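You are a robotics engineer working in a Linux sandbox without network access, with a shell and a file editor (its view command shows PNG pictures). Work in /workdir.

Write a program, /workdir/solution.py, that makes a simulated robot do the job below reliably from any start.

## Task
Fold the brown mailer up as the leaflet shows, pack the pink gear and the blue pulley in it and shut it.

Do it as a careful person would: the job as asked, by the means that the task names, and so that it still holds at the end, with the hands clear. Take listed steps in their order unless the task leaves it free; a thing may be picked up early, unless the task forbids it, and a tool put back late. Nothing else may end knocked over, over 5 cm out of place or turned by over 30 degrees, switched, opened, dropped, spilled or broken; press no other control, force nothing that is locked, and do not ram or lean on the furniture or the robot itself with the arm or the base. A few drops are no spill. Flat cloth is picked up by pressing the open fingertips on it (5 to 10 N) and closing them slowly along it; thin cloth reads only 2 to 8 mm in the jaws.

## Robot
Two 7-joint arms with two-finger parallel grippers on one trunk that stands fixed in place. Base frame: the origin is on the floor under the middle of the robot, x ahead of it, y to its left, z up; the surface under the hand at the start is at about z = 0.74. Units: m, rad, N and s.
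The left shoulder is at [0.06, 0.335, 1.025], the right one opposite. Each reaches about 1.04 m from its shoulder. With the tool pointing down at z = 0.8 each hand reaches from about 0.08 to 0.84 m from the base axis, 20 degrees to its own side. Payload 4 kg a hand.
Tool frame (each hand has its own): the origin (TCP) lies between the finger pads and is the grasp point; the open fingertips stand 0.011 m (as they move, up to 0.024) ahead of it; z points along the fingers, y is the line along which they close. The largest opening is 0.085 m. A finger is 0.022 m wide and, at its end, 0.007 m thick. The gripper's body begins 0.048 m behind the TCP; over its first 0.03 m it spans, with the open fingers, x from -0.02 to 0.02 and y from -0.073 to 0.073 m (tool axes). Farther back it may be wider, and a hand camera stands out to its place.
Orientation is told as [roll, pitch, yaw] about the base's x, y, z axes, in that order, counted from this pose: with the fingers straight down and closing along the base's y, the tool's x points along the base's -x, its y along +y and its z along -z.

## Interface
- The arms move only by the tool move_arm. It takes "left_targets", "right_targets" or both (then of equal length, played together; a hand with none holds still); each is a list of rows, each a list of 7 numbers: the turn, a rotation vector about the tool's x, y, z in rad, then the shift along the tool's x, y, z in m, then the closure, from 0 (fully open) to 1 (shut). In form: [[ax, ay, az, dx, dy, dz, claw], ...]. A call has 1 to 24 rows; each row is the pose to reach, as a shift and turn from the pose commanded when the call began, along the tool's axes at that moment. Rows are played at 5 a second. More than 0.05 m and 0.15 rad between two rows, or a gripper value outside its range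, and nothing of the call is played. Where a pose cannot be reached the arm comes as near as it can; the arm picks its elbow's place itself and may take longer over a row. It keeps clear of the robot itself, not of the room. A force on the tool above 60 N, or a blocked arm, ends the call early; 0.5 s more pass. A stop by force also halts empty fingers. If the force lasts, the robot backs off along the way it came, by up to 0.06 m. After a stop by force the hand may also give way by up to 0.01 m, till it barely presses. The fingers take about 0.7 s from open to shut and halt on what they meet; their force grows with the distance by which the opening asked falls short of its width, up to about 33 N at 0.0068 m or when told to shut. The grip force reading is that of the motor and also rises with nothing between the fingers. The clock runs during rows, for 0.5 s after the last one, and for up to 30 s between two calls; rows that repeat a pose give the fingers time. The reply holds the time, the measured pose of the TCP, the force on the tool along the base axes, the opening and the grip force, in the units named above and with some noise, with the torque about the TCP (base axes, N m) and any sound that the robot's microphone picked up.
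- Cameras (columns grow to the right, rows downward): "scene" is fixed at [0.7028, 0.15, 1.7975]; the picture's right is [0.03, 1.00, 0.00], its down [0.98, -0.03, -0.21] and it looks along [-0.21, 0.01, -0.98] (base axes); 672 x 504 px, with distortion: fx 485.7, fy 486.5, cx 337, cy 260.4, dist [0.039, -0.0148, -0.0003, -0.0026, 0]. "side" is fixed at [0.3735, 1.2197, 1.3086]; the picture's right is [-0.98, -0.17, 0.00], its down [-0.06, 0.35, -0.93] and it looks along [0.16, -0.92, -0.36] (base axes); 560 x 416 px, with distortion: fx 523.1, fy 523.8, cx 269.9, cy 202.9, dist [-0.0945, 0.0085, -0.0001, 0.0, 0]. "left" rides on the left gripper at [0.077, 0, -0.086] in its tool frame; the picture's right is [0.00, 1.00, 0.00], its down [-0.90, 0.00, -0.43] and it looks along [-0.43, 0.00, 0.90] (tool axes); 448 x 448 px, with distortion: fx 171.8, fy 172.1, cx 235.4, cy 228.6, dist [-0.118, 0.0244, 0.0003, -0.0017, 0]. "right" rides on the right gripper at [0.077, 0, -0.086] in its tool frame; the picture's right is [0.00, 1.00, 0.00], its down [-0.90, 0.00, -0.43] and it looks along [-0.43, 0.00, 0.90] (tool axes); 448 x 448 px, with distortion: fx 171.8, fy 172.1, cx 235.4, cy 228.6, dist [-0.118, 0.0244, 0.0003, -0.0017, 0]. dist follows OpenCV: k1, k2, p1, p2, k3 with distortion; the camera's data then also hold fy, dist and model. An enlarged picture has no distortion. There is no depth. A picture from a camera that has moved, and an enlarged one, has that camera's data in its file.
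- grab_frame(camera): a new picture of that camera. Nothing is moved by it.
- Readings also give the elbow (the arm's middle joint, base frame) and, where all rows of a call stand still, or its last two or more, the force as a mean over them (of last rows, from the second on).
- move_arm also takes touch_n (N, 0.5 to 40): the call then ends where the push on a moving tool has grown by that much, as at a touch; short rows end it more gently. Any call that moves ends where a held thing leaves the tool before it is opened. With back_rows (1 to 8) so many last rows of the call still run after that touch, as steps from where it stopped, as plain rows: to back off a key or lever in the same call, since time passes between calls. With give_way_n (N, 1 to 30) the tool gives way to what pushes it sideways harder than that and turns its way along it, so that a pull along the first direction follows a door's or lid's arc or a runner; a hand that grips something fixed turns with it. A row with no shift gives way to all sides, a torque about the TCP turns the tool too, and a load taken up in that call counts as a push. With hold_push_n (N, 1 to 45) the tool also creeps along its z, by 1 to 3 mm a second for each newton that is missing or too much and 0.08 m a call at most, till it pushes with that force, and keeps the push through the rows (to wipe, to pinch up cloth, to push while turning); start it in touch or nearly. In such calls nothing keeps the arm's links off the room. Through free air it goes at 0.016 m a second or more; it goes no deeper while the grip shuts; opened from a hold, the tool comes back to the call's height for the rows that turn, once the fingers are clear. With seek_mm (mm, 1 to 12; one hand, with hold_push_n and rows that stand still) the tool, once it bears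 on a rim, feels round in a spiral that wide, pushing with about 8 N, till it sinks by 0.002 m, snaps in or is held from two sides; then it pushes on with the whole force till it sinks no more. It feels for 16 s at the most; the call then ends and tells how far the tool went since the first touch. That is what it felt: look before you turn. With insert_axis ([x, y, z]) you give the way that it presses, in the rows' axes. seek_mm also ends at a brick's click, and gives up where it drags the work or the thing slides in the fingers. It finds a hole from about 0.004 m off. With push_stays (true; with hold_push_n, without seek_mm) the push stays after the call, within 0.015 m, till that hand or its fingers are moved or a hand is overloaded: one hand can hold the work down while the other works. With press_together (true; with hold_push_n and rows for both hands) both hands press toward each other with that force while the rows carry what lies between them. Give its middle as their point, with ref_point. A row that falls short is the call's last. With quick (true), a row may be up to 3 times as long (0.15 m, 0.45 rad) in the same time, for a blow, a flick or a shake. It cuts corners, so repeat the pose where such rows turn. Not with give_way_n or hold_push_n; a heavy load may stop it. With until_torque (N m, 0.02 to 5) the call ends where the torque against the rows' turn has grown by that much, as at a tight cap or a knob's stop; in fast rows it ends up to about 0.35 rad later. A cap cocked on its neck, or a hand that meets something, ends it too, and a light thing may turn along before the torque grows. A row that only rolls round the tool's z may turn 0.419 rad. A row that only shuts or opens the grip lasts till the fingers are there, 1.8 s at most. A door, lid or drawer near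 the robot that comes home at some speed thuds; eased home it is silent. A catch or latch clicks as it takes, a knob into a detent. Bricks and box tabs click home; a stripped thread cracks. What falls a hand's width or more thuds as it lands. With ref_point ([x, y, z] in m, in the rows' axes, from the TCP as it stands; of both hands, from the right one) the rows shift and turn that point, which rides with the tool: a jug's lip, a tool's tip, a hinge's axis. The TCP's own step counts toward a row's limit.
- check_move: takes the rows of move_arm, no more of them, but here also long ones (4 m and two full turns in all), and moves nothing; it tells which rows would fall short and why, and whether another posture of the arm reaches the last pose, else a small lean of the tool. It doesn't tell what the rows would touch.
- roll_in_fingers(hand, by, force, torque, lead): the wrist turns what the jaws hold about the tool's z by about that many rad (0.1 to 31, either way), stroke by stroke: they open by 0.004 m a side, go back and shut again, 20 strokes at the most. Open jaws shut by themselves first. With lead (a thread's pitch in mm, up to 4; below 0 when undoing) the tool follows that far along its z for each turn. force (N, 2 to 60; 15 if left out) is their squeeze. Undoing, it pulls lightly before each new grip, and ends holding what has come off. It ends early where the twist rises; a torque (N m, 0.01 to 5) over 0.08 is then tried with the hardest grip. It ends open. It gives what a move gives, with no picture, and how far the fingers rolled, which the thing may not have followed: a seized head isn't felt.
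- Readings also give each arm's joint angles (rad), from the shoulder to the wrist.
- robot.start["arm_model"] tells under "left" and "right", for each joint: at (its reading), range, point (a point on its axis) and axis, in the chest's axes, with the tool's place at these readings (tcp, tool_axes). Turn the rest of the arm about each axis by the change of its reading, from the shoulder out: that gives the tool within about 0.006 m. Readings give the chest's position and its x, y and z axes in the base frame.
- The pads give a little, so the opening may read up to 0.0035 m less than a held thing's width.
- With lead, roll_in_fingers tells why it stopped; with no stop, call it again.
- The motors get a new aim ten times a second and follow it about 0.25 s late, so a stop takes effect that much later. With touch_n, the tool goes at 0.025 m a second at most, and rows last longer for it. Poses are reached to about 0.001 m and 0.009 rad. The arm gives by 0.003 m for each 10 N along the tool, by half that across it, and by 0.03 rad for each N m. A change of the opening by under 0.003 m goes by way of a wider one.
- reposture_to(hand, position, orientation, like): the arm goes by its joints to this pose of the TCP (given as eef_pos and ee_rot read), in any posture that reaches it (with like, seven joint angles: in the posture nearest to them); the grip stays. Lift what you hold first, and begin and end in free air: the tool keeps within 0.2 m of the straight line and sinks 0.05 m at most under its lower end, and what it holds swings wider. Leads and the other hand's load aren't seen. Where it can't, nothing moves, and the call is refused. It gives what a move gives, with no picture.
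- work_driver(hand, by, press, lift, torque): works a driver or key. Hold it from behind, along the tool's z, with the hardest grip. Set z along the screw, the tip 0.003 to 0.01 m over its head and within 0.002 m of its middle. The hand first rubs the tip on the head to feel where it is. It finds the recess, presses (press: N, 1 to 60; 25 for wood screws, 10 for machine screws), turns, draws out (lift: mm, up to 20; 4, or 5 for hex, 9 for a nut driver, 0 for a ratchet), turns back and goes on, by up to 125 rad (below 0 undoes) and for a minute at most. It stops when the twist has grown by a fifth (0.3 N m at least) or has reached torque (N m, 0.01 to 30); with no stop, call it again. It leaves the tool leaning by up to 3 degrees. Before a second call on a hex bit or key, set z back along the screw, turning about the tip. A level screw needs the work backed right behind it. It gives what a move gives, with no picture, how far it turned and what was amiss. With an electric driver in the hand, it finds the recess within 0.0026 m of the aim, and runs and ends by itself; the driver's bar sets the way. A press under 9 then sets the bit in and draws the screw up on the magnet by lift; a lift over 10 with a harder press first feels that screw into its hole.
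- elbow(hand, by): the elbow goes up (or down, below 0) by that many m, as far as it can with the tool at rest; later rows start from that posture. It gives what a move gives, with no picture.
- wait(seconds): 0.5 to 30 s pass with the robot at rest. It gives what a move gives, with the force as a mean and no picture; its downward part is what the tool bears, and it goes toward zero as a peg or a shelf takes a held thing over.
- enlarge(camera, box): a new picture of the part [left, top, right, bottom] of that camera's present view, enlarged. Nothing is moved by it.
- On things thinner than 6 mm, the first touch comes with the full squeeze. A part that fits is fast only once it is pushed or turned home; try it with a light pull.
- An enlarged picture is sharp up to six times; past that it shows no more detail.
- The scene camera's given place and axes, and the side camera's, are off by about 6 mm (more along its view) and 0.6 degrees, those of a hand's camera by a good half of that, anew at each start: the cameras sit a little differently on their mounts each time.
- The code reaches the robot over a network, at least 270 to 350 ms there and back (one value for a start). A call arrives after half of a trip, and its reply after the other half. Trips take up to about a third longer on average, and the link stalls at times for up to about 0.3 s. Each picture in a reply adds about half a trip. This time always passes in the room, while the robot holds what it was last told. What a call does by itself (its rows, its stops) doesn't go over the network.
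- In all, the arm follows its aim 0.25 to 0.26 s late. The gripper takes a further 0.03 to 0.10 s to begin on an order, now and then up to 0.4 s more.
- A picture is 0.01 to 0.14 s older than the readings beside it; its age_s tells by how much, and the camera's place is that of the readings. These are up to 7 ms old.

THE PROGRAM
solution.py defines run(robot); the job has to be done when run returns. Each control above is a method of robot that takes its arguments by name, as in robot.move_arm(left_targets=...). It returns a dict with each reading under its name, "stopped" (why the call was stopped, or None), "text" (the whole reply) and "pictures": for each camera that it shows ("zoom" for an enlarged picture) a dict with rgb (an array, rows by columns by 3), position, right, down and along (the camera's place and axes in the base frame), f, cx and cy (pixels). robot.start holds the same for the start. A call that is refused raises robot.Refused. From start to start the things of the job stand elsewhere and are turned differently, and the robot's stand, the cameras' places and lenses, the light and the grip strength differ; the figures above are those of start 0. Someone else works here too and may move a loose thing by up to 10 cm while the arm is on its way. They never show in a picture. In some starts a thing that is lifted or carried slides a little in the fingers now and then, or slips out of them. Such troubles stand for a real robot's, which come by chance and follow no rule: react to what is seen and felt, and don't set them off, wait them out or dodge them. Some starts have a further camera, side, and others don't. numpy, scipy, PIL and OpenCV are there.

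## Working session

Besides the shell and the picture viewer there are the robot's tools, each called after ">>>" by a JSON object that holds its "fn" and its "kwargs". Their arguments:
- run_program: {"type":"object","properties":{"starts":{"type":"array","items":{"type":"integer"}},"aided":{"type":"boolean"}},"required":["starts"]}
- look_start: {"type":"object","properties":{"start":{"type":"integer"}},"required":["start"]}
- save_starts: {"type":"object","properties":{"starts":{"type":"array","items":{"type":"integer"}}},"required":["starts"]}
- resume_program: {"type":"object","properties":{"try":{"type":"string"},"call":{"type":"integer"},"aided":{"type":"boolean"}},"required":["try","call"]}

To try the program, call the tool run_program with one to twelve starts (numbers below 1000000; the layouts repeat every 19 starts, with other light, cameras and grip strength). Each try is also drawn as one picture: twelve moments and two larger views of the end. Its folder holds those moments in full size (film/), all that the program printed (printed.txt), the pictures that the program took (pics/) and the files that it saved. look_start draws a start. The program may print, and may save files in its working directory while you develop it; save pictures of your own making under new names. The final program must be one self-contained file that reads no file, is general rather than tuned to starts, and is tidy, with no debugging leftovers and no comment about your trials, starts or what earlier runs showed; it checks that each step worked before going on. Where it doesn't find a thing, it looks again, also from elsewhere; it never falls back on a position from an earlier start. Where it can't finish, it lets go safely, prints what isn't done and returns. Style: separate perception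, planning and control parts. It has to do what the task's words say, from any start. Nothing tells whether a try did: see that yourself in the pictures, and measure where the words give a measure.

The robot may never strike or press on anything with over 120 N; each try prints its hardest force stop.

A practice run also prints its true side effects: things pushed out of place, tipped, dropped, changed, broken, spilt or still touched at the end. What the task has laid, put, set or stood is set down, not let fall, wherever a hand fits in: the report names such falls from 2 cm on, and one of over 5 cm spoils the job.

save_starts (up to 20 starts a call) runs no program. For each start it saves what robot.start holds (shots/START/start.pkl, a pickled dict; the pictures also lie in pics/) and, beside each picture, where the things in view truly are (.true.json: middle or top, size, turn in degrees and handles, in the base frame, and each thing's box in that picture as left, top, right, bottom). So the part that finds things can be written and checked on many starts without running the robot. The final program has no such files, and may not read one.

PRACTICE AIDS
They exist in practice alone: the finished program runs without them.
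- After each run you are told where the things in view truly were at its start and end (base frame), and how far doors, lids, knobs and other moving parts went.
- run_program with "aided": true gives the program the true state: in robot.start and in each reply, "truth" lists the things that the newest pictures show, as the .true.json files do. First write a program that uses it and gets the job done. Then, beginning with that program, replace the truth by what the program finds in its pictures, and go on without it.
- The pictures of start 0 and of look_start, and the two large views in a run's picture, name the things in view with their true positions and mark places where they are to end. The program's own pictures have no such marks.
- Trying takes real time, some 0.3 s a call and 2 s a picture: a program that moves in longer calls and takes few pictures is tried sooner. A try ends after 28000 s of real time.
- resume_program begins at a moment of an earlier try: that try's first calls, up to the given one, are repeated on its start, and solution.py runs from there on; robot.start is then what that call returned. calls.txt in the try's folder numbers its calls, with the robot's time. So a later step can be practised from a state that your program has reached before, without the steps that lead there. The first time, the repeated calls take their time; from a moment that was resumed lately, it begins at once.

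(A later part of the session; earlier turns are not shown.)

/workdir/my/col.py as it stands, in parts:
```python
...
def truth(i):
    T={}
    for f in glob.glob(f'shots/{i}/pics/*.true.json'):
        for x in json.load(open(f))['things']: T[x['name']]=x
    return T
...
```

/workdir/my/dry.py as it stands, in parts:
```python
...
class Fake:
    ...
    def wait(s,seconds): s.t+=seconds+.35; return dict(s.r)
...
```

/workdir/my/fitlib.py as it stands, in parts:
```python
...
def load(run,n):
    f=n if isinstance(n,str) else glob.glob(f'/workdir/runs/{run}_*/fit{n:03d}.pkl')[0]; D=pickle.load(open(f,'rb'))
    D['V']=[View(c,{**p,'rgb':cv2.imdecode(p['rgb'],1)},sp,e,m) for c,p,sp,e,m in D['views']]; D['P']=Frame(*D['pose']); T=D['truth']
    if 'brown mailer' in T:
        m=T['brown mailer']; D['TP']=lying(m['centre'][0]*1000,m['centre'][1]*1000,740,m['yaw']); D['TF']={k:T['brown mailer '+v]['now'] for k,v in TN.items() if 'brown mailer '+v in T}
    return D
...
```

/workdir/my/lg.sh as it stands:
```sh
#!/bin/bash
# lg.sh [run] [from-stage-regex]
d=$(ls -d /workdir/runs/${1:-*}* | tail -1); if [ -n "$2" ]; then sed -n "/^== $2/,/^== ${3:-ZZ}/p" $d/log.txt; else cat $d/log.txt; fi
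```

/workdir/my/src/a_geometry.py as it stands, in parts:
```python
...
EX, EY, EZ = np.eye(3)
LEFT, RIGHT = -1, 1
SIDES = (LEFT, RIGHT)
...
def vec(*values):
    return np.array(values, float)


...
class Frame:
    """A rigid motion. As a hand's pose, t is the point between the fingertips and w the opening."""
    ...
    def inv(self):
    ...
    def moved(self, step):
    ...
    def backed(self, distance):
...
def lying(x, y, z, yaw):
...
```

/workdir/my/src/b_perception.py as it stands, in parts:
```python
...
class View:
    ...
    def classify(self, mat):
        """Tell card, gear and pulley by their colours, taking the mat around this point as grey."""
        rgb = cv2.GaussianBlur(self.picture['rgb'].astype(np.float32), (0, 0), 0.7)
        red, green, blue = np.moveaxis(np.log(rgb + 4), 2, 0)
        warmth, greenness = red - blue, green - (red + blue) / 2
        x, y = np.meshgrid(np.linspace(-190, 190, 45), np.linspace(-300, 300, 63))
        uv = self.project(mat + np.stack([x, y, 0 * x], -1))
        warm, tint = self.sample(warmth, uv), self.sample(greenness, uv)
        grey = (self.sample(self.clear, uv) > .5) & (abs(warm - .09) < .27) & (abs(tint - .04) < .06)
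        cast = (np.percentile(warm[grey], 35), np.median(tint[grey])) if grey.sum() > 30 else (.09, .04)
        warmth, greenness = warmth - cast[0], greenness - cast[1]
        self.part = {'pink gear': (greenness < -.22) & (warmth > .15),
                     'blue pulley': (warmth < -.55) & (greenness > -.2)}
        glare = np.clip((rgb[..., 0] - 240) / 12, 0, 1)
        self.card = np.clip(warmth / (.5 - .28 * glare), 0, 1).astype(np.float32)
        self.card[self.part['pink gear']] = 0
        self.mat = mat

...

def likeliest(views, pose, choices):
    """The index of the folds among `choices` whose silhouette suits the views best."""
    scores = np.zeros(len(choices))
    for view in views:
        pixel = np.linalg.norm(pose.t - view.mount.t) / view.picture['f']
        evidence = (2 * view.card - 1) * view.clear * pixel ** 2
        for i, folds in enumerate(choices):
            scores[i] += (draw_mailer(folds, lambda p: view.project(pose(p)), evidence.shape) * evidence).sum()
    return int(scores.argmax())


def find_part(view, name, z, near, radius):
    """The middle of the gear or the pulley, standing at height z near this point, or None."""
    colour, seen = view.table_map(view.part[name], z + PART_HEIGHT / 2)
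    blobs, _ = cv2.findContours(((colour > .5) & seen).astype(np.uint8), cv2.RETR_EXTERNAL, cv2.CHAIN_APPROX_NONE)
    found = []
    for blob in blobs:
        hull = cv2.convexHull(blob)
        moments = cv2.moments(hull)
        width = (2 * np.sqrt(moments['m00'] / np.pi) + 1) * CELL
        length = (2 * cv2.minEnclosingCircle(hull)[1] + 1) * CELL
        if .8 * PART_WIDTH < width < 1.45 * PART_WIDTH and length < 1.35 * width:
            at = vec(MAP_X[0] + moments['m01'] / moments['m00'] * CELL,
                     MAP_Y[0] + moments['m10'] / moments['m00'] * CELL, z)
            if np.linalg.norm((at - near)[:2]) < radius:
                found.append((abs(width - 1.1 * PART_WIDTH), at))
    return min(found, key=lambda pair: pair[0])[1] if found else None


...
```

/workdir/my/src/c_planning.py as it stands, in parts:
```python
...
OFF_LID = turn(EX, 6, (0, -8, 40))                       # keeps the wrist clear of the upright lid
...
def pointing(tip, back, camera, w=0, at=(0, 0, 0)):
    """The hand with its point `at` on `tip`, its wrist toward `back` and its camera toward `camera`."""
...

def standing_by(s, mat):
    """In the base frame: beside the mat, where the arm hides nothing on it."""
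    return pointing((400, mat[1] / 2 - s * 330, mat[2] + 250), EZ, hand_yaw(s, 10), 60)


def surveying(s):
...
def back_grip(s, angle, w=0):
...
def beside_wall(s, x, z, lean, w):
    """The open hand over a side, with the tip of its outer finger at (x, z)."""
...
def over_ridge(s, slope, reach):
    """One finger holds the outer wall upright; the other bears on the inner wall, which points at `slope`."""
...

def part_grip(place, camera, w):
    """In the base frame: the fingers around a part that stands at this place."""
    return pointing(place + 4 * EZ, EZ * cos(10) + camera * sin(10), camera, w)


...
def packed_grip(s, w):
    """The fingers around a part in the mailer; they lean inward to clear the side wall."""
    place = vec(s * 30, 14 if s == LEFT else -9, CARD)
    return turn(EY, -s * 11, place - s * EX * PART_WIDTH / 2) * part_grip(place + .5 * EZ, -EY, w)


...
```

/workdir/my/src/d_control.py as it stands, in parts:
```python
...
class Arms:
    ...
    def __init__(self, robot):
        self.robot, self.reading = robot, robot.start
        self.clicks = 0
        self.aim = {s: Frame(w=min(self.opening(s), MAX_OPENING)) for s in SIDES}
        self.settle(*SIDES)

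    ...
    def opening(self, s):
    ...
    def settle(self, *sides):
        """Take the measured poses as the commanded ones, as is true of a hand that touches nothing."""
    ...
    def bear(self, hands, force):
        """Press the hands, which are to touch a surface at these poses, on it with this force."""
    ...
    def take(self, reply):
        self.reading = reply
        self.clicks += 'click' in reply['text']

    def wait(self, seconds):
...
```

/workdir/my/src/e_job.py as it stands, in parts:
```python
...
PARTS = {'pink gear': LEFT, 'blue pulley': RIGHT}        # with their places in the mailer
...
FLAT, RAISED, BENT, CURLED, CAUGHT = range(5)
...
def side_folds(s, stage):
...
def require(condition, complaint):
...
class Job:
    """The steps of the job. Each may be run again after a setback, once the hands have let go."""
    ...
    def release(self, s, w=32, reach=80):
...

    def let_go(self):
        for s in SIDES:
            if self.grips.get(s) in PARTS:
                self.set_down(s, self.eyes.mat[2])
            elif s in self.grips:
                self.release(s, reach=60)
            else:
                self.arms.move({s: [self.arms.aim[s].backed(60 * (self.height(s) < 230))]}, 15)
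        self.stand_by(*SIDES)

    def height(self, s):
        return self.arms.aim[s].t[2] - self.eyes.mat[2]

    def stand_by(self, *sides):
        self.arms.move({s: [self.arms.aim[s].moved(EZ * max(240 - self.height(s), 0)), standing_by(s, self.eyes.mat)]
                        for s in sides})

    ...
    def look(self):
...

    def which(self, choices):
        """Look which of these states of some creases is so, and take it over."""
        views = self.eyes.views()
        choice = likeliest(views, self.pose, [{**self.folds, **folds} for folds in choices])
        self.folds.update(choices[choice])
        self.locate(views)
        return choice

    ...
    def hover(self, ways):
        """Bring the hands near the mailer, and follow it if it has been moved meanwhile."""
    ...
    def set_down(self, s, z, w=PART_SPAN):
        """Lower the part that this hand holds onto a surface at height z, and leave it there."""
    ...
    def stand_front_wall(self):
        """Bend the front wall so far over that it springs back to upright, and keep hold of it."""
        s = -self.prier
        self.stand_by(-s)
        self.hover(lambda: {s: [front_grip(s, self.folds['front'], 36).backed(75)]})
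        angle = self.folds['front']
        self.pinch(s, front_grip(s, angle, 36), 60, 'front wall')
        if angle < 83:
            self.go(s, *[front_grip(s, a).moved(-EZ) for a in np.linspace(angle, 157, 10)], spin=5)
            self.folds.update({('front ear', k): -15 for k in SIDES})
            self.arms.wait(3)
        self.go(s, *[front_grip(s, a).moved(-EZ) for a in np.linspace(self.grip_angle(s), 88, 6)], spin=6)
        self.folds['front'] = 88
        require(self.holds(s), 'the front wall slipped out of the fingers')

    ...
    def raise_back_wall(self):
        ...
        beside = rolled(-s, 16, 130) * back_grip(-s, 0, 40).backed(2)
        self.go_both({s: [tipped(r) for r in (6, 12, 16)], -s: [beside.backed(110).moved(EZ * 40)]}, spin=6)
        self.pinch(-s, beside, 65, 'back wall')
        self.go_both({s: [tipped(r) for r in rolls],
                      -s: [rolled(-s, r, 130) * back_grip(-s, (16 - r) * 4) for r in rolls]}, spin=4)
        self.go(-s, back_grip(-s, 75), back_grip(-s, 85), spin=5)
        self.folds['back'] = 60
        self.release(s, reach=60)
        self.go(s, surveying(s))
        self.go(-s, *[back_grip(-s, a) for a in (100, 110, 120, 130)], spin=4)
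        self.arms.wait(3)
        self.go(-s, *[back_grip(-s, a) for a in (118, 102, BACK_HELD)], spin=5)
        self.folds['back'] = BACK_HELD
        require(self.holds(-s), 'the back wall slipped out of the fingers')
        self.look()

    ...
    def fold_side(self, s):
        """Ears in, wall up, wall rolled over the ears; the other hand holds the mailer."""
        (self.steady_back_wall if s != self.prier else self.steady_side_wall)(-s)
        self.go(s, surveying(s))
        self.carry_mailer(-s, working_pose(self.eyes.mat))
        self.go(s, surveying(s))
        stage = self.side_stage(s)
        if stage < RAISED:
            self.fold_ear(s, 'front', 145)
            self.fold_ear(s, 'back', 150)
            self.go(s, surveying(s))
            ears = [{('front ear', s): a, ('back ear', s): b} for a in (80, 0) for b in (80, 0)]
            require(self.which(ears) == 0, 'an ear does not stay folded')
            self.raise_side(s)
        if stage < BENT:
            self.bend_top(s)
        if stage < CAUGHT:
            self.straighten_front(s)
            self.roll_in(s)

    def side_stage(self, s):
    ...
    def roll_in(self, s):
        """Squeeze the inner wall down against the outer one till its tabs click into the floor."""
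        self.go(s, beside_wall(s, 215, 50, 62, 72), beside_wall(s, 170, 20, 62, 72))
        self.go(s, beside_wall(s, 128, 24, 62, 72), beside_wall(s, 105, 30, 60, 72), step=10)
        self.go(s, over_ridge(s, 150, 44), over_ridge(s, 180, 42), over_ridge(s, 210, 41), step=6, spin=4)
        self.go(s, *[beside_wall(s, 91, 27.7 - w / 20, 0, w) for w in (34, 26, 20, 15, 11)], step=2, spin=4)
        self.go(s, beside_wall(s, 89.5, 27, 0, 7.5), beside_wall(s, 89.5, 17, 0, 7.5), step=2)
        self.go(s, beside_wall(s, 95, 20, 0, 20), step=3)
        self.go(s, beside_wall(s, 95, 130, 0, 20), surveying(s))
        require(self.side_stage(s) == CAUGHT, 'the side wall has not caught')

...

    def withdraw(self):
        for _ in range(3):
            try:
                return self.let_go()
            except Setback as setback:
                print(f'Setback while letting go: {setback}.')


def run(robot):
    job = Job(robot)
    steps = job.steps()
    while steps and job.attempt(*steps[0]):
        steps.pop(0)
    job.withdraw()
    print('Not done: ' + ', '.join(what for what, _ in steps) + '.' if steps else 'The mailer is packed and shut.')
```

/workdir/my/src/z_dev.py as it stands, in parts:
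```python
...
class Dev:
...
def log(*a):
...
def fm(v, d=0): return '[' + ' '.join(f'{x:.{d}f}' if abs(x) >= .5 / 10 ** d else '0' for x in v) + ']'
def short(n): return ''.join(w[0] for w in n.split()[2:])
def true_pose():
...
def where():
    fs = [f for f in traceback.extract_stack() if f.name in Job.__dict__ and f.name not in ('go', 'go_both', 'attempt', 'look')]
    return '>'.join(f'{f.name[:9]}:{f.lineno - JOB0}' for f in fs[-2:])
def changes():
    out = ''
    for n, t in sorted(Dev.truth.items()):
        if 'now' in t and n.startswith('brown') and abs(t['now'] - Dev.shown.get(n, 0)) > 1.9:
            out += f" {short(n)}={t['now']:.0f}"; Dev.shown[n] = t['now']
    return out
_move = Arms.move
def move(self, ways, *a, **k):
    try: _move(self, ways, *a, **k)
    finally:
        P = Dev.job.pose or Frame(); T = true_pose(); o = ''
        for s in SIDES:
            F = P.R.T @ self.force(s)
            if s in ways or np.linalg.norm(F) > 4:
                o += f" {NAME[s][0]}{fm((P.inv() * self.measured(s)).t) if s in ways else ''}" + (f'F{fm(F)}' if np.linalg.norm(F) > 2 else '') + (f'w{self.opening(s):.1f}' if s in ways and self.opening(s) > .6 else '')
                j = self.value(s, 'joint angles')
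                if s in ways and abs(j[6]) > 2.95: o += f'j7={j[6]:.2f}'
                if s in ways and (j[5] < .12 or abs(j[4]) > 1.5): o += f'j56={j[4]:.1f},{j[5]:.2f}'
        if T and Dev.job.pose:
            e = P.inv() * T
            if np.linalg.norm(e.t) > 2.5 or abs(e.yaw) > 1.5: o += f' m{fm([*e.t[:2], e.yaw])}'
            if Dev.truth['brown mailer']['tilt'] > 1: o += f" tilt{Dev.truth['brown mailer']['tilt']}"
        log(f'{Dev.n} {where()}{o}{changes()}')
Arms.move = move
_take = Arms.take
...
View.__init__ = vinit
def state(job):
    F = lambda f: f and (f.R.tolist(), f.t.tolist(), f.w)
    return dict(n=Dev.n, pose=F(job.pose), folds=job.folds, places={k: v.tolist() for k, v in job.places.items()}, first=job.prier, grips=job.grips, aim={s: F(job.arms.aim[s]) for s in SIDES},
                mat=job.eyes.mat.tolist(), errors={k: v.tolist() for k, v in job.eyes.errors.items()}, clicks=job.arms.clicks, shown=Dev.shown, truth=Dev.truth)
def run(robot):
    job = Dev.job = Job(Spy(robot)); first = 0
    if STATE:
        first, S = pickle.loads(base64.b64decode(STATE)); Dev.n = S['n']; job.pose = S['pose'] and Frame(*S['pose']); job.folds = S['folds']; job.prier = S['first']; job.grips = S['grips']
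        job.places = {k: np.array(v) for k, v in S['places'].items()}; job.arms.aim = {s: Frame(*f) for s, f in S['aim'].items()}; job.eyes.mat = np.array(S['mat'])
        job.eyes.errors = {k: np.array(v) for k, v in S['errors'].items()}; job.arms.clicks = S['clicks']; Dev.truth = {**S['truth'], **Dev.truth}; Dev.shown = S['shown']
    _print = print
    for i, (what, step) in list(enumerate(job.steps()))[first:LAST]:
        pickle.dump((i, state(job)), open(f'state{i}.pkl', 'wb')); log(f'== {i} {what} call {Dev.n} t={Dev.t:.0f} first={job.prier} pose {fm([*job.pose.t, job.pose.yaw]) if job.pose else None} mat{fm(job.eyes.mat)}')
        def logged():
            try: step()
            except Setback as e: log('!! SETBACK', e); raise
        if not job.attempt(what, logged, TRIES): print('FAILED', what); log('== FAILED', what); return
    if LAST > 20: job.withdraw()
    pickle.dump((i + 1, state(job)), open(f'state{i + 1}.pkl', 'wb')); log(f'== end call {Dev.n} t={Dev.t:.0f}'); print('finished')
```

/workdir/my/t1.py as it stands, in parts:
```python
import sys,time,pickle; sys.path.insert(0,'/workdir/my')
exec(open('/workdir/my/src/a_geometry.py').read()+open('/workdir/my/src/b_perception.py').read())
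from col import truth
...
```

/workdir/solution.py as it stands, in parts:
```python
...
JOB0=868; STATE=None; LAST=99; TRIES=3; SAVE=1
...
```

View /workdir/my/m1.png

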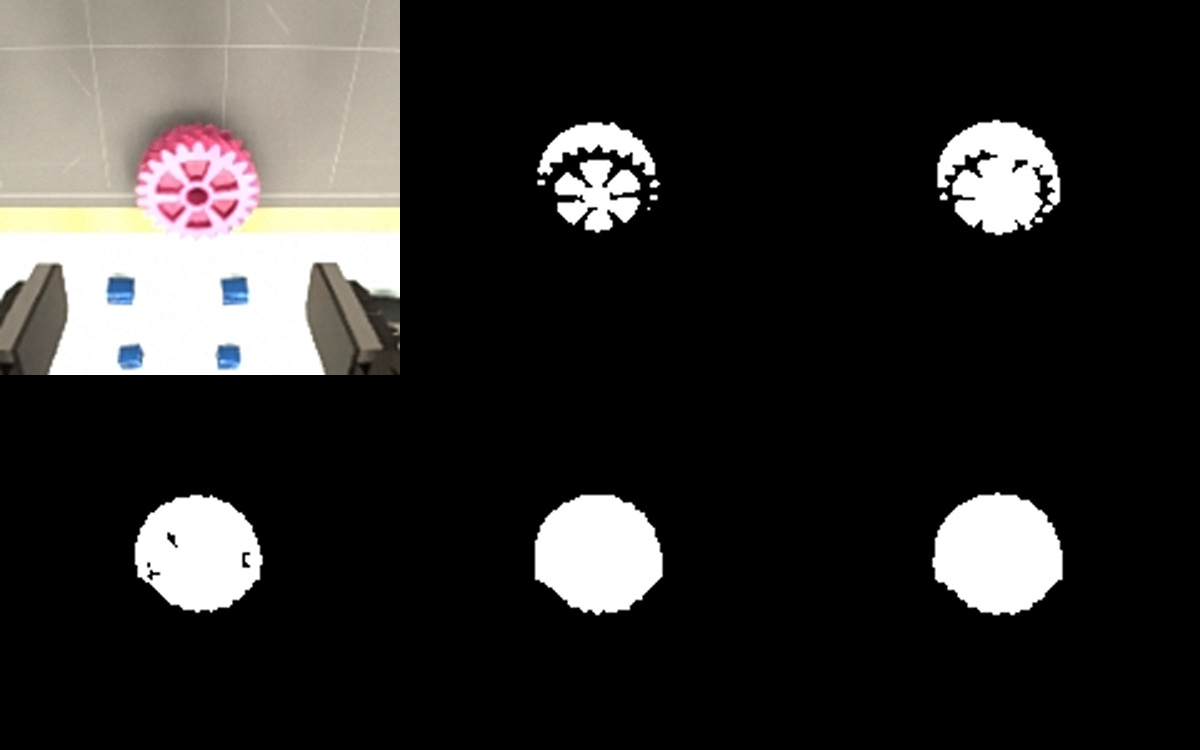

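```bash
cd /workdir/my; python3 - <<'E'
p='src/b_perception.py'; s=open(p).read()
s=s.replace('''        self.part = {'pink gear': (greenness < -.22) & (warmth > .15),
                     'blue pulley': (warmth < -.55) & (greenness > -.2)}
''','''        r, g, b = np.moveaxis(rgb, 2, 0)
        self.part = {'pink gear': (greenness < -.22) & (warmth > .15) | (r > 245) & (b - g > 9),
                     'blue pulley': (warmth < -.55) & (greenness > -.2) | (b > 245) & (g - r > 45)}
''')
s=s.replace("glare = np.clip((rgb[..., 0] - 240) / 12, 0, 1)","glare = np.clip((r - 240) / 12, 0, 1)")
s=s.replace('''    blobs, _ = cv2.findContours(((colour > .5) & seen).astype(np.uint8), cv2.RETR_EXTERNAL, cv2.CHAIN_APPROX_NONE)
''','''    mask = cv2.morphologyEx(((colour > .5) & seen).astype(np.uint8), cv2.MORPH_CLOSE, np.ones((3, 3)))
    blobs, _ = cv2.findContours(mask, cv2.RETR_EXTERNAL, cv2.CHAIN_APPROX_NONE)
''')
s=s.replace('''def likeliest(views, pose, choices):
    """The index of the folds among `choices` whose silhouette suits the views best."""
    scores = np.zeros(len(choices))
''','''def likeliest(views, pose, choices, lead=0):
    """The index of the folds among `choices` whose silhouette suits the views best.

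    The first choice has a lead of so many square millimetres.
    """
    scores = lead * np.eye(len(choices))[0]
''')
open(p,'w').write(s)
p='src/e_job.py'; s=open(p).read()
s=s.replace("def which(self, choices):","def which(self, choices, lead=0):").replace("[{**self.folds, **folds} for folds in choices])","[{**self.folds, **folds} for folds in choices], lead)")
s=s.replace('''            self.go(s, surveying(s))
            ears = ''','''            self.go(s, surveying(s).moved(EY * 95))
            ears = ''').replace("require(self.which(ears) == 0,","require(self.which(ears, lead=150) == 0,")
old=s[s.index("    def let_go(self):"):s.index("    def height(self, s):")]
s=s.replace(old,'''    def let_go(self, s):
        if self.grips.get(s) in PARTS:
            self.set_down(s, self.eyes.mat[2])
        elif s in self.grips:
            self.release(s, reach=60)
        elif self.height(s) < 230:
            self.arms.move({s: [self.arms.aim[s].backed(60)]}, 15)

''')
old=s[s.index("    def withdraw(self):"):s.index("def run(robot)")]
s=s.replace(old,'''    def withdraw(self):
        """Let go and take the hands away; a hand that is hindered tries again after the other."""
        hindered = list(SIDES)
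        for _ in range(3):
            for s in list(hindered):
                try:
                    self.let_go(s)
                    self.stand_by(s)
                    hindered.remove(s)
                except Setback as setback:
                    print(f'Setback while letting go: {setback}.')


''')
s=s.replace('''    def stand_by(self, *sides):
        self.arms.move({s: [self.arms.aim[s].moved(EZ * max(240 - self.height(s), 0)), standing_by(s, self.eyes.mat)]
                        for s in sides})''','''    def stand_by(self, *sides, aside=330):
        self.arms.move({s: [self.arms.aim[s].moved(EZ * max(240 - self.height(s), 0)),
                            standing_by(s, self.eyes.mat, aside)] for s in sides})''')
s=s.replace("        self.stand_by(-s)\n        self.hover(lambda","        self.stand_by(-s, aside=540)\n        self.hover(lambda")
open(p,'w').write(s)
p='src/c_planning.py'; s=open(p).read()
s=s.replace("def standing_by(s, mat):","def standing_by(s, mat, aside=330):").replace("mat[1] / 2 - s * 330, mat[2] + 250)","mat[1] / 2 - s * aside, mat[2] + 250)")
open(p,'w').write(s)
p='src/z_dev.py'; s=open(p).read()
s=s.replace("        log(f'{Dev.n} {where()}{o}{changes()}')\n","        log(f'{Dev.n} {where()}{o}{changes()}'); keep()\n")
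s=s.replace("def state(job):","""def keep():
    with open('states.pkl', 'ab') as f: pickle.dump(state(Dev.job), f)
_locate = Job.locate
def locate(self, views):
    r = _locate(self, views); keep(); return r
Job.locate = locate
def state(job):""")
s=s.replace("    _print = print\n","    if CODE:\n        try: exec(CODE, {**globals(), 'job': job, 'self': job})\n        except Setback as e: log('!! SETBACK', e)\n        return\n")
s=s.replace("f.name not in ('go',","f.lineno < DEV0 and f.name not in ('locate', 'which', 'go',")
open(p,'w').write(s)
E
cat > build.py <<'E'
#!/usr/bin/env python3
"""build.py [final] | [run=NNN[_startS] stage=K | call=N] [last=K] [tries=N] [save=0/1] [extra=file] [code=file]"""
import sys,glob,base64,pickle
o=dict(a.split('=') if '=' in a else (a,1) for a in sys.argv[1:])
parts=[open('/workdir/my/src/'+n).read().strip('\n') for n in('a_geometry.py','b_perception.py','c_planning.py','d_control.py','e_job.py')]
src='\n\n\n'.join(parts)+'\n'
if 'final' not in o:
    job0=('\n\n\n'.join(parts[:4])+'\n\n\n').count('\n'); st=None
    if 'run' in o:
        d=(glob.glob(f"/workdir/runs/{o['run']}")+glob.glob(f"/workdir/runs/{o['run']}_*"))[0]
        if 'call' in o:
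            f=open(d+'/states.pkl','rb'); S=None
            while f.peek(1):
                x=pickle.load(f)
                if x['n']==int(o['call']): S=x
            raw=pickle.dumps((int(o.get('stage',0)),S))
        else: raw=open(f"{d}/state{o['stage']}.pkl",'rb').read()
        st=base64.b64encode(raw).decode(); print('resume',d.split('/')[-1],'call',pickle.loads(raw)[1]['n'])
    code=open(o['code']).read() if 'code' in o else None
    src+=f"\nDEV0={src.count(chr(10))}; JOB0={job0}; STATE={st!r}; CODE={code!r}; LAST={o.get('last',99)}; TRIES={o.get('tries',1)}; SAVE={o.get('save',1)}\n"+open('/workdir/my/src/z_dev.py').read()
    if 'extra' in o: src+=open(o['extra']).read()
open('/workdir/solution.py','w').write(src); compile(src,'s','exec')
E
cat > c1.py <<'E'
s=LEFT; Dev.n=163
job.pose=lying(476,64,740,-90); job.folds={'front':87,'back':86,('front ear',1):-13,('front ear',-1):80,('back ear',-1):80,**side_folds(s,BENT)}; job.grips={RIGHT:'back wall'}
job.arms.aim[s]=Frame(w=72); job.arms.settle(s); job.arms.aim[-s]=job.pose*back_grip(-s,86); job.look()
go=job.go
go(s, beside_wall(s, 215, 50, 62, 72), beside_wall(s, 170, 20, 62, 72))
go(s, beside_wall(s, 128, 24, 62, 72), beside_wall(s, 105, 30, 60, 72), step=10)
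go(s, over_ridge(s, 150, 44), over_ridge(s, 180, 42), over_ridge(s, 210, 41), step=6, spin=4)
go(s, beside_wall(s, 91, 26, 0, 36), step=2, spin=4)
go(s, beside_wall(s, 91, 15, 0, 33), step=2, spin=4)
for w in (28,24,20,16,12,8): go(s, beside_wall(s, 91, 15, 0, w),beside_wall(s, 91, 15, 0, w), step=2, spin=4)
go(s, beside_wall(s, 89.5, 8, 0, 7.5), step=2)
go(s, beside_wall(s, 95, 15, 0, 20), step=3)
go(s, beside_wall(s, 95, 130, 0, 20))
E
python3 build.py run=059_start4 stage=4 code=c1.py
```

```text
resume 059_start4 call 113
```

>>> {"fn": "resume_program", "kwargs": {"try": "059_start4", "call": 163, "aided": true}}

```text
start 4: the program ran to its end; ended at 327 s after 17 calls; force stops 0; side effects: mailer back is still touched; mailer right back ear is still touched; picture: runs/060_start4/film.png
truly, at the start (base frame, m): brown mailer middle [0.432, 0.0, 0.741], turned -79.0 degrees; pink gear middle [0.36, 0.316, 0.748], turned 160.0 degrees; brown mailer inside top [0.436, 0.001, 0.743], turned -79.0 degrees; blue pulley middle [0.333, -0.246, 0.748], turned 138.0 degrees; brown mailer right wall top middle [0.461, -0.15, 0.741], turned to -0.0 degrees (shut 90.0, open 0.0); brown mailer right outer wall middle [0.454, -0.117, 0.741], turned to -0.0 degrees (shut 90.0, open 0.0); brown mailer right inner wall middle [0.467, -0.182, 0.741], turned to -0.0 degrees (shut 90.0, open 0.0); brown mailer right front ear middle [0.373, -0.121, 0.741], turned to -0.0 degrees (shut 90.0, open 0.0); brown mailer right back ear middle [0.531, -0.09, 0.741], turned to 0.0 degrees (shut 90.0, open 0.0); brown mailer left inner wall middle [0.396, 0.183, 0.741], turned to -0.0 degrees (shut 90.0, open 0.0); brown mailer left wall top middle [0.403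, 0.15, 0.741], turned to -0.0 degrees (shut 90.0, open 0.0); brown mailer left back ear middle [0.49, 0.121, 0.741], turned to 0.0 degrees (shut 90.0, open 0.0); brown mailer front wall middle [0.351, -0.015, 0.741], turned to 0.0 degrees (shut 90.0, open 0.0); brown mailer left outer wall middle [0.409, 0.117, 0.741], turned to -0.0 degrees (shut 90.0, open 0.0); brown mailer left lid wing middle [0.572, 0.128, 0.741], turned to 0.0 degrees (shut 90.0, open 0.0); heat sink middle [0.48, 0.435, 0.746], turned -93.0 degrees
truly, at the end (base frame, m): brown mailer middle [0.473, 0.065, 0.742], turned -90.0 degrees; pink gear middle [0.649, 0.319, 0.748], turned 160.0 degrees; brown mailer inside top [0.477, 0.065, 0.743], turned -90.0 degrees; blue pulley middle [0.333, -0.246, 0.748], turned 138.0 degrees; brown mailer right back ear middle [0.526, -0.043, 0.77], turned to -0.3 degrees (shut 90.0, open 0.0); brown mailer right lid wing middle [0.532, -0.035, 0.852], turned to 0.1 degrees (shut 90.0, open 0.0); brown mailer right outer wall middle [0.473, -0.054, 0.742], turned to 0.9 degrees (shut 90.0, open 0.0); brown mailer back wall middle [0.527, 0.065, 0.772], turned to 86.2 degrees (shut 90.0, open 0.0); brown mailer left lid wing middle [0.533, 0.164, 0.853], turned to 1.2 degrees (shut 90.0, open 0.0); brown mailer left wall top middle [0.474, 0.15, 0.803], turned to 80.3 degrees (shut 90.0, open 0.0); brown mailer right wall top middle [0.473, -0.088, 0.742], turned to 1.2 degrees (shut 90.0, open 0.0); brown mailer lid middle [0.533, 0.064, 0.852], turned to -0.1 degrees (shut 90.0, open 0.0); brown mailer right front ear middle [0.414, -0.042, 0.77], turned to -13.7 degrees (shut 90.0, open 0.0); brown mailer right inner wall middle [0.473, -0.121, 0.744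], turned to 0.7 degrees (shut 90.0, open 0.0); brown mailer left inner wall middle [0.474, 0.146, 0.774], turned to 98.9 degrees (shut 90.0, open 0.0); brown mailer tuck flap middle [0.538, 0.064, 0.929], turned to 0.1 degrees (shut 90.0, open 0.0)
truly, parts that move: brown mailer right wall top turns from 90 (shut) to 0 (open) degrees: -0 at the start, -0 to 5.6 on the way, 1.2 at the end; brown mailer right outer wall turns from 90 (shut) to 0 (open) degrees: -0 at the start, -0 to 2.9 on the way, 0.9 at the end; brown mailer right inner wall turns from 90 (shut) to 0 (open) degrees: -0 at the start, -0 to 0.7 on the way, 0.7 at the end; brown mailer right front ear turns from 90 (shut) to 0 (open) degrees: -0 at the start, -31.3 to 0.1 on the way, -13.7 at the end; brown mailer right back ear turns from 90 (shut) to 0 (open) degrees: 0 at the start, -1.1 to 0.8 on the way, -0.3 at the end; brown mailer left inner wall turns from 90 (shut) to 0 (open) degrees: -0 at the start, -0.2 to 109.4 on the way, 98.9 at the end; brown mailer left wall top turns from 90 (shut) to 0 (open) degrees: -0 at the start, -0 to 98.2 on the way, 80.3 at the end; brown mailer left back ear turns from 90 (shut) to 0 (open) degrees: 0 at the start, 0 to 144.3 on the way, 89.4 at the end
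```

```bash
cd /workdir/my; ./lg.sh | cut -c1-200
```

```text
166 FIT  ag0.97 err[-0.1 -0.6 0.4] front=89 louter=48 ltop=42 linner=3 | liw=12 low=48 lwt=34
167  l[-154 -9 52]w73.0 rF[0 0 6] lbe=83 lfe=83
168  l[-89 -10 62]w73.0 rF[1 0 7] lbe=88 lfe=88 low=82 lwt=39
169  l[-72 -7 42]w44.5 rF[0 1 6] fw=86 liw=23 low=88 lwt=93
170  l[-74 -5 28]w36.7 rF[-1 1 7] liw=44 low=90 lwt=98
171  l[-75 -5 17]w33.9 rF[0 0 7] liw=55
172  l[-77 -4 16]w28.3 rF[-1 1 7] liw=60
173  l[-79 -5 17]F[3 0 1]w25.1 rF[-1 0 6] liw=64
174  l[-81 -4 17]F[3 0 0]w22.9 rF[-1 1 6] liw=76 lwt=89
175  l[-83 -4 17]F[3 0 1]w19.2 rF[-3 0 5] liw=89 lwt=80
176  l[-85 -5 16]F[4 1 0]w13.5 rF[-2 0 6] liw=104 lwt=71
177  l[-88 -5 17]F[4 -1 0]w9.8 rF[-2 1 6] liw=109
  note: heard: click
178  l[-87 -4 14]F[0 -3 9]w9.8 rF[-3 0 5] liw=100 lwt=80
179  l[-86 -4 16]w19.9 rF[-1 0 6]
180  l[-86 -17 131]w19.9 rF[-2 0 6]
```

```bash
cd /workdir/my; cat > c1.py <<'E'
s=LEFT; Dev.n=182
job.pose=lying(475,-35,740,-91); job.folds={'front':87,'back':86,('front ear',1):-13,('front ear',-1):80,('back ear',-1):80,**side_folds(s,CAUGHT)}; job.grips={RIGHT:'back wall'}
job.arms.aim[s]=Frame(w=60); job.arms.settle(s); job.arms.aim[s].w=0; job.arms.aim[-s]=job.pose*back_grip(-s,86); job.look()
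go=job.go
def P(z): return OFF_LID * pointing((s*82,-8,z),EZ,-EY)
def T(): log('    ',{short(n):t['now'] for n,t in Dev.truth.items() if 'left' in n and ('top' in n or 'inner' in n or 'outer' in n)})
go(s,P(110)); go(s,P(72)); T()
for z in (64,60,56,52,48): go(s,P(z),step=2); T()
go(s,P(100)); job.arms.wait(3); T()
E
python3 build.py run=059_start1 stage=4 code=c1.py
```

```text
resume 059_start1 call 125
```

>>> {"fn": "resume_program", "kwargs": {"try": "059_start1", "call": 182, "aided": true}}

```text
start 1: the program ran to its end; ended at 337 s after 12 calls; force stops 0; side effects: mailer back is still touched; mailer right back ear is still touched; picture: runs/061_start1/film.png
truly, at the start (base frame, m): brown mailer middle [0.442, -0.028, 0.741], turned -79.0 degrees; pink gear middle [0.668, 0.164, 0.748], turned -8.0 degrees; brown mailer inside top [0.446, -0.027, 0.743], turned -79.0 degrees; blue pulley middle [0.696, -0.239, 0.748], turned 82.0 degrees; brown mailer left back ear middle [0.5, 0.094, 0.741], turned to 0.0 degrees (shut 90.0, open 0.0); brown mailer left lid wing middle [0.581, 0.102, 0.741], turned to 0.0 degrees (shut 90.0, open 0.0); brown mailer left wall top middle [0.412, 0.122, 0.741], turned to -0.0 degrees (shut 90.0, open 0.0); brown mailer left inner wall middle [0.405, 0.154, 0.741], turned to -0.0 degrees (shut 90.0, open 0.0); brown mailer left outer wall middle [0.418, 0.089, 0.741], turned to -0.0 degrees (shut 90.0, open 0.0); brown mailer back wall middle [0.522, -0.011, 0.741], turned to -0.0 degrees (shut 90.0, open 0.0); brown mailer lid middle [0.601, 0.005, 0.741], turned to -0.0 degrees (shut 90.0, open 0.0); heat sink middle [0.48, 0.335, 0.746], turned -93.0 degrees; brown mailer right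 inner wall middle [0.479, -0.21, 0.741], turned to -0.0 degrees (shut 90.0, open 0.0); brown mailer right wall top middle [0.472, -0.177, 0.741], turned to -0.0 degrees (shut 90.0, open 0.0); brown mailer left front ear middle [0.342, 0.062, 0.741], turned to -0.0 degrees (shut 90.0, open 0.0); heat sink middle [0.42, 0.335, 0.746], turned -85.0 degrees
truly, at the end (base frame, m): brown mailer middle [0.475, -0.034, 0.743], turned -90.0 degrees; pink gear middle [0.649, 0.219, 0.748], turned -8.0 degrees; brown mailer inside top [0.479, -0.034, 0.744], turned -90.0 degrees; blue pulley middle [0.696, -0.239, 0.748], turned 82.0 degrees; brown mailer right back ear middle [0.529, -0.141, 0.773], turned to -0.1 degrees (shut 90.0, open 0.0); brown mailer left wall top middle [0.475, 0.052, 0.803], turned to 94.2 degrees (shut 90.0, open 0.0); brown mailer right lid wing middle [0.534, -0.132, 0.855], turned to 0.9 degrees (shut 90.0, open 0.0); brown mailer right outer wall middle [0.475, -0.153, 0.744], turned to 0.4 degrees (shut 90.0, open 0.0); brown mailer left lid wing middle [0.534, 0.066, 0.853], turned to 1.2 degrees (shut 90.0, open 0.0); brown mailer left inner wall middle [0.476, 0.048, 0.773], turned to 85.1 degrees (shut 90.0, open 0.0); brown mailer left front ear middle [0.445, 0.052, 0.772], turned to 89.4 degrees (shut 90.0, open 0.0); brown mailer left outer wall middle [0.476, 0.055, 0.773], turned to 89.5 degrees (shut 90.0, open 0.0); brown mailer back wall middle [0.529, -0.034, 0.773], turned to 85.8 degrees (shut 90.0, open 0.0); brown mailer right wall top middle [0.475, -0.187, 0.745], turned to 1.1 degrees (shut 90.0, open 0.0); brown mailer left back ear middle [0.507, 0.051, 0.773], turned to 89.4 degrees (shut 90.0, open 0.0); brown mailer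 lid middle [0.535, -0.033, 0.854], turned to 0.0 degrees (shut 90.0, open 0.0)
truly, parts that move: brown mailer left back ear turns from 90 (shut) to 0 (open) degrees: 0 at the start, 0 to 149.1 on the way, 89.4 at the end; brown mailer left lid wing turns from 90 (shut) to 0 (open) degrees: 0 at the start, 0 to 1.4 on the way, 1.2 at the end; brown mailer left wall top turns from 90 (shut) to 0 (open) degrees: -0 at the start, -0.7 to 95.7 on the way, 94.2 at the end; brown mailer left inner wall turns from 90 (shut) to 0 (open) degrees: -0 at the start, -1.5 to 109.1 on the way, 85.1 at the end; brown mailer left outer wall turns from 90 (shut) to 0 (open) degrees: -0 at the start, -0 to 90.7 on the way, 89.5 at the end; brown mailer back wall turns from 90 (shut) to 0 (open) degrees: -0 at the start, -1 to 129.6 on the way, 85.8 at the end; brown mailer lid turns from 90 (shut) to 0 (open) degrees: -0 at the start, -0 to 0.1 on the way, 0 at the end; brown mailer right inner wall turns from 90 (shut) to 0 (open) degrees: -0 at the start, -0.1 to 3.1 on the way, 1.2 at the end
```

```bash
cd /workdir/my; ./lg.sh | cut -c1-200
```

```text
185 FIT  ag0.98 err[-2.2 -0.6 0.5] front=84 rfront ear=-16 | lwt=78
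186  l[-81 -14 103] lbe=89 lfe=89 liw=101 low=90
  note: heard: click
187  l[-82 -11 66] liw=96 lwt=83
     {'lwt': 83.2, 'liw': 96.1, 'low': 90.0}
188  l[-80 -10 63]F[-1 -2 10] liw=86 lwt=93
     {'lwt': 93.2, 'liw': 86.1, 'low': 90.4}
189  l[-80 -10 62]F[-2 -3 15]
     {'lwt': 94.2, 'liw': 85.2, 'low': 90.4}
190  l[-77 -9 58]F[0 -1 16] lwt=95
     {'lwt': 95.3, 'liw': 85.0, 'low': 89.5}
191  l[-76 -9 58]F[-1 -4 24]
     {'lwt': 95.3, 'liw': 85.0, 'low': 89.6}
192  l[-76 -9 58]F[-1 -7 30]
     {'lwt': 95.3, 'liw': 85.0, 'low': 89.8}
193  l[-80 -15 95]
     {'lwt': 94.2, 'liw': 85.1, 'low': 89.5}
```

```bash
cd /workdir/my; python3 - <<'E'
p='src/e_job.py'; s=open(p).read()
old=s[s.index("        self.go(s, *[beside_wall(s, 91, 27.7"):s.index("        require(self.side_stage(s) == CAUGHT")]
s=s.replace(old,'''        self.go(s, beside_wall(s, 91, 26, 0, 36), beside_wall(s, 91, 14, 0, 33), step=3, spin=4)
        for _ in range(3):
            self.go(s, *[beside_wall(s, 91, 14, 0, w) for w in (28, 24, 20, 16, 12, 8) for _ in range(2)])
            if self.arms.opening(s) < 11.5:
                break
        self.go(s, beside_wall(s, 89.5, 14, 0, 7.5), beside_wall(s, 89.5, 7, 0, 7.5), step=2)
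        self.go(s, beside_wall(s, 95, 15, 0, 20), step=3)
        self.go(s, beside_wall(s, 95, 85, 0, 20), on_ridge(s, 20), on_ridge(s, 20), step=25)
        self.arms.bear({s: self.pose * on_ridge(s)}, 8 * EZ)
        self.go(s, on_ridge(s, 60), surveying(s))
''')
open(p,'w').write(s)
p='src/c_planning.py'; s=open(p).read()
s=s.replace('''def part_grip(place''','''def on_ridge(s, gap=0):
    return OFF_LID * pointing((s * 83, -8, 64.5 + gap), EZ, -EY)


def part_grip(place''')
open(p,'w').write(s)
p='src/d_control.py'; s=open(p).read()
s=s.replace("        self.clicks = 0\n","").replace("        self.clicks += 'click' in reply['text']\n","")
open(p,'w').write(s)
p='src/z_dev.py'; s=open(p).read()
s=s.replace("clicks=job.arms.clicks, ","").replace("job.arms.clicks = S['clicks']; ","")
open(p,'w').write(s)
E
sed -n '/^== 6/,$p' ../runs/059_start4/log.txt | cut -c1-170
```

```text
== 6 pack the pink gear call 293 t=550 first=1 pose [475 64 740 -90] mat[500 64 740]
294 pack_part:487>release:60 l[-85 -6 28]w30.5
295 pack_part:487>release:62 l[-86 -16 128]w30.5
296 pack:206>stand_by:84 l[-298 -74 250]w60.6 r[362 -75 251]w60.0
299 FIT pack:207>locate:91 ag0.98 err[0.9 -1.3 -0.2]  |
303 pack:208>pick_up:168 l[-255 177 69]w74.3
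307 pack:208>pick_up:176 l[-255 177 4]w74.3
308 pack:208>pick_up:179 l[-256 176 17]w48.9
309 pack_part:488>pack:210 l[-226 -16 17]w48.9
312 FIT pack:212>locate:91 ag0.98 err[1.2 -0.9 0]  |
313 pack_part:488>pack:213 l[-29 13 98]w48.3
314 pack_part:488>pack:215 l[-29 13 25]w48.3
315 pack_part:488>pack:217 l[-29 14 12]w48.3
316 pack_part:488>pack:218 l[-29 15 43]w57.3
317 pack_part:488>pack:220 l[-200 -24 150]
320 FIT is_packed:225>locate:91 ag0.99 err[0.6 -1.1 -0.2]  |
== 7 pack the blue pulley call 320 t=590 first=1 pose [475 65 740 -90] mat[500 64 740]
321 pack:206>stand_by:84 l[-299 -74 249]w59.9 r[362 -75 251]w60.0
324 FIT pack:207>locate:91 ag0.99 err[0.9 -1.2 -0.2] front=84 |
328 pack:208>pick_up:168 r[307 -142 69]w75.0
332 pack:208>pick_up:176 r[312 -141 4]w75.0
333 pack:208>pick_up:179 r[312 -142 18]w47.9
334 pack_part:488>pack:210 r[224 -15 17]w47.9
337 FIT pack:212>locate:91 ag0.99 err[0.5 -1.2 -0.3]  |
338 pack_part:488>pack:213 r[28 -9 98]w47.9
339 pack_part:488>pack:215 r[28 -9 26]w47.9
340 pack_part:488>pack:217 r[27 -8 20]F[2 0 9]w47.9
341 pack_part:488>pack:218 r[29 -8 42]w57.0
342 pack_part:488>pack:220 r[200 -25 149]
345 FIT is_packed:225>locate:91 ag0.99 err[0.9 -1.0 -0.2]  |
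== 8 shut the lid call 345 t=630 first=1 pose [475 65 740 -90] mat[500 64 740]
346 shut_lid:503>hover:119 l[-162 54 175]w36.1 r[200 -24 150]
349 FIT hover:120>locate:91 ag0.99 err[0.7 -1.2 -0.2]  |
350 shut_lid:504>pinch:48 l[-153 55 170]w36.1
351 shut_lid:504>pinch:49 l[-63 54 127]w36.1
352 shut_lid:504>pinch:52 l[-62 54 128]w3.1 m[0 -3 0] l=3
353 shut_lid:505>fold_wing:493 r[183 90 148] m[0 -3 0]
354 shut_lid:505>fold_wing:494 r[110 77 121] m[0 -3 0]
355 shut_lid:505>fold_wing:495 r[58 22 115]F[2 0 -1]j56=-0.1,-0.10 m[-2 -3 0] rlw=128
356 shut_lid:505>fold_wing:496 r[48 36 115]j56=-0.1,-0.42 rlw=157
358 shut_lid:505>fold_wing:498 r[132 18 133] m[0 -3 0] rlw=90
359 shut_lid:506 r[100 76 144]w46.5 m[0 -3 0]
360 shut_lid:507 r[69 45 137]w46.5 m[0 -3 0]
361 shut_lid:509 r[59 53 136]w5.6 m[-1 -3 0] rlw=172
362 shut_lid:513>release:60 l[-62 54 127]w35.6 m[-1 -4 0]
363 shut_lid:513>release:62 l[-143 55 166]w35.6 m[-1 -4 0]
364 shut_lid:514>fold_wing:493 l[-183 92 149] m[-1 -4 0]
365 shut_lid:514>fold_wing:494 l[-109 78 121] m[-1 -4 0]
366 shut_lid:514>fold_wing:495 l[-58 21 115] m[0 -4 0] llw=130
367 shut_lid:514>fold_wing:496 l[-48 35 115]j56=-0.0,-0.05 m[-2 -2 -1] llw=155
369 shut_lid:514>fold_wing:498 l[-132 18 132] m[-3 -2 -2] llw=90
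370 shut_lid:515 l[-280 36 239] m[-3 -2 -2]
371 shut_lid:517>carry_mai:67 r[63 52 136]w5.6 m[2 -2 -2]
372 shut_lid:518 l[-37 87 237] m[-4 -2 -2]
375 FIT shut_lid:519>locate:91 ag0.99 err[-0.7 -2.6 0] front=83 back=88 lwing=91 |
376 shut_lid:521 l[15 88 191] m[-1 -3 0]
377 shut_lid:522 l[19 18 158]F[0 1 6] m[3 -9 3] tf=110
379 shut_lid:525 l[13 -50 71]F[1 -4 2] r[60 -12 92]F[-2 4 -1]w5.6j56=0.8,-0.08 m[1 7 -2] l=64 tf=108
380 shut_lid:529 l[6 0 117] m[0 4 -2] bw=91 tf=99
381 shut_lid:530 l[6 -8 100] m[0 4 -2]
382 shut_lid:531>release:60 r[60 -15 92]w14.4j56=0.8,-0.05 m[-1 3 -1] rlw=155
383 shut_lid:531>release:62 r[89 -20 96]w13.9j56=0.8,0.04 m[0 3 -1] rlw=104
384 shut_lid:532 r[199 -24 150] m[0 3 -1]
387 FIT shut_lid:533>locate:91 ag0.99 err[0.4 -0.3 0.1] back=91 rwing=89 lid=64 tuck=99 |
388 shut_lid:534 l[7 -31 63]F[0 2 4] m[2 -10 -1] l=91 tf=88
390 shut_lid:536 l[7 -25 129] m[2 -10 -1]
391 shut_lid:537 l[-200 -24 150] m[2 -10 -1]
394 FIT which:109>locate:91 ag1.00 err[-0.2 -1.1 -0.4] lid=89 tuck=87 |
395 withdraw:564>let_go:77 l[-232 -18 201]
396 withdraw:564>let_go:77 r[228 -13 201]
397 let_go:78>stand_by:84 l[-296 -89 250]w60.6 r[363 -47 250]w59.4
== end call 397 t=747
```

```bash
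cd /workdir/my; python3 - <<'E'
p='src/z_dev.py'; s=open(p).read()
s=s.replace("""    return out
_move""","""    for n in PARTS:
        t = Dev.truth.get(n); T = true_pose()
        if t and T:
            p = vec(*t['centre']) * 1000
            if np.linalg.norm(p - Dev.shown.get(n, p * 0)) > 2.5:
                out += f" {n[5:9]}{fm(T.inv()(p))}" + (f"t{t['tilt']:.0f}" if t.get('tilt', 0) > 2 else ''); Dev.shown[n] = p
    return out
_move""")
open(p,'w').write(s)
E
sed -i 's/place = vec(s \* 30, 14 if s == LEFT else -9, CARD)/place = vec(s * 31, 21 if s == LEFT else -8, CARD)/' src/c_planning.py
python3 build.py run=059_start0 stage=6 tries=2
```

```text
resume 059_start0 call 199
```

>>> {"fn": "resume_program", "kwargs": {"try": "059_start0", "call": 199, "aided": true}}

```text
start 0: the program ran to its end; ended at 585 s after 105 calls; force stops 0; side effects: none; picture: runs/062_start0/film.png
truly, at the start (base frame, m): brown mailer middle [0.48, -0.02, 0.741], turned -23.0 degrees; pink gear middle [0.491, 0.316, 0.748], turned -117.0 degrees; brown mailer inside top [0.482, -0.017, 0.743], turned -23.0 degrees; blue pulley middle [0.46, -0.273, 0.748], turned -47.0 degrees; brown mailer right front ear middle [0.548, -0.136, 0.741], turned to -0.0 degrees (shut 90.0, open 0.0); brown mailer front wall middle [0.448, -0.096, 0.741], turned to 0.0 degrees (shut 90.0, open 0.0); brown mailer left lid wing middle [0.452, 0.168, 0.741], turned to 0.0 degrees (shut 90.0, open 0.0); brown mailer left back ear middle [0.412, 0.096, 0.741], turned to 0.0 degrees (shut 90.0, open 0.0); brown mailer right outer wall middle [0.59, -0.067, 0.741], turned to -0.0 degrees (shut 90.0, open 0.0); brown mailer right wall top middle [0.621, -0.08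, 0.741], turned to -0.0 degrees (shut 90.0, open 0.0); brown mailer lid middle [0.543, 0.129, 0.741], turned to -0.0 degrees (shut 90.0, open 0.0); brown mailer right inner wall middle [0.651, -0.093, 0.741], turned to -0.0 degrees (shut 90.0, open 0.0); brown mailer back wall middle [0.512, 0.055, 0.741], turned to -0.0 degrees (shut 90.0, open 0.0); refill coil middle [0.58, -0.405, 0.761], turned -90.0 degrees; brown mailer tuck flap middle [0.573, 0.2, 0.741], turned to -0.0 degrees (shut 90.0, open 0.0); humidity meter middle [0.43, -0.39, 0.748], turned -90.0 degrees
truly, at the end (base frame, m): brown mailer middle [0.47, 0.063, 0.741], turned -94.0 degrees; pink gear middle [0.484, 0.091, 0.751], turned 151.0 degrees; brown mailer inside top [0.474, 0.062, 0.743], turned -94.0 degrees; blue pulley middle [0.445, 0.034, 0.751], turned 8.0 degrees; cooling fan middle [0.395, 0.415, 0.75], turned -100.0 degrees; humidity meter middle [0.43, -0.39, 0.748], turned -90.0 degrees; heat sink middle [0.47, 0.385, 0.746], turned -85.0 degrees; desiccant pod middle [0.42, -0.48, 0.768], turned -90.0 degrees; brown mailer left wall top middle [0.476, 0.148, 0.803], turned to 82.2 degrees (shut 90.0, open 0.0); heat sink middle [0.47, 0.445, 0.746], turned -98.0 degrees; heat sink middle [0.53, 0.385, 0.746], turned -93.0 degrees; brown mailer left front ear middle [0.443, 0.15, 0.773], turned to 89.4 degrees (shut 90.0, open 0.0); brown mailer left outer wall middle [0.476, 0.151, 0.772], turned to 89.6 degrees (shut 90.0, open 0.0); brown mailer left lid wing middle [0.476, 0.14, 0.778], turned to 89.0 degrees (shut 90.0, open 0.0); brown mailer left inner wall middle [0.475, 0.144, 0.774], turned to 97.0 degrees (shut 90.0, open 0.0); heat sink middle [0.53, 0.445, 0.746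], turned -76.0 degrees
truly, parts that move: brown mailer right front ear turns from 90 (shut) to 0 (open) degrees: -0 at the start, -34.2 to 138.5 on the way, 89.4 at the end; brown mailer front wall turns from 90 (shut) to 0 (open) degrees: 0 at the start, 0 to 150.3 on the way, 82.7 at the end; brown mailer left lid wing turns from 90 (shut) to 0 (open) degrees: 0 at the start, -0.5 to 154.3 on the way, 89 at the end; brown mailer left back ear turns from 90 (shut) to 0 (open) degrees: 0 at the start, 0 to 151.4 on the way, 89.5 at the end; brown mailer right outer wall turns from 90 (shut) to 0 (open) degrees: -0 at the start, -0 to 90.4 on the way, 89.6 at the end; brown mailer right wall top turns from 90 (shut) to 0 (open) degrees: -0 at the start, -0.7 to 97.7 on the way, 81.3 at the end; brown mailer lid turns from 90 (shut) to 0 (open) degrees: -0 at the start, -0 to 91.4 on the way, 91.4 at the end; brown mailer right inner wall turns from 90 (shut) to 0 (open) degrees: -0 at the start, -1 to 100 on the way, 97.9 at the end
finished
```

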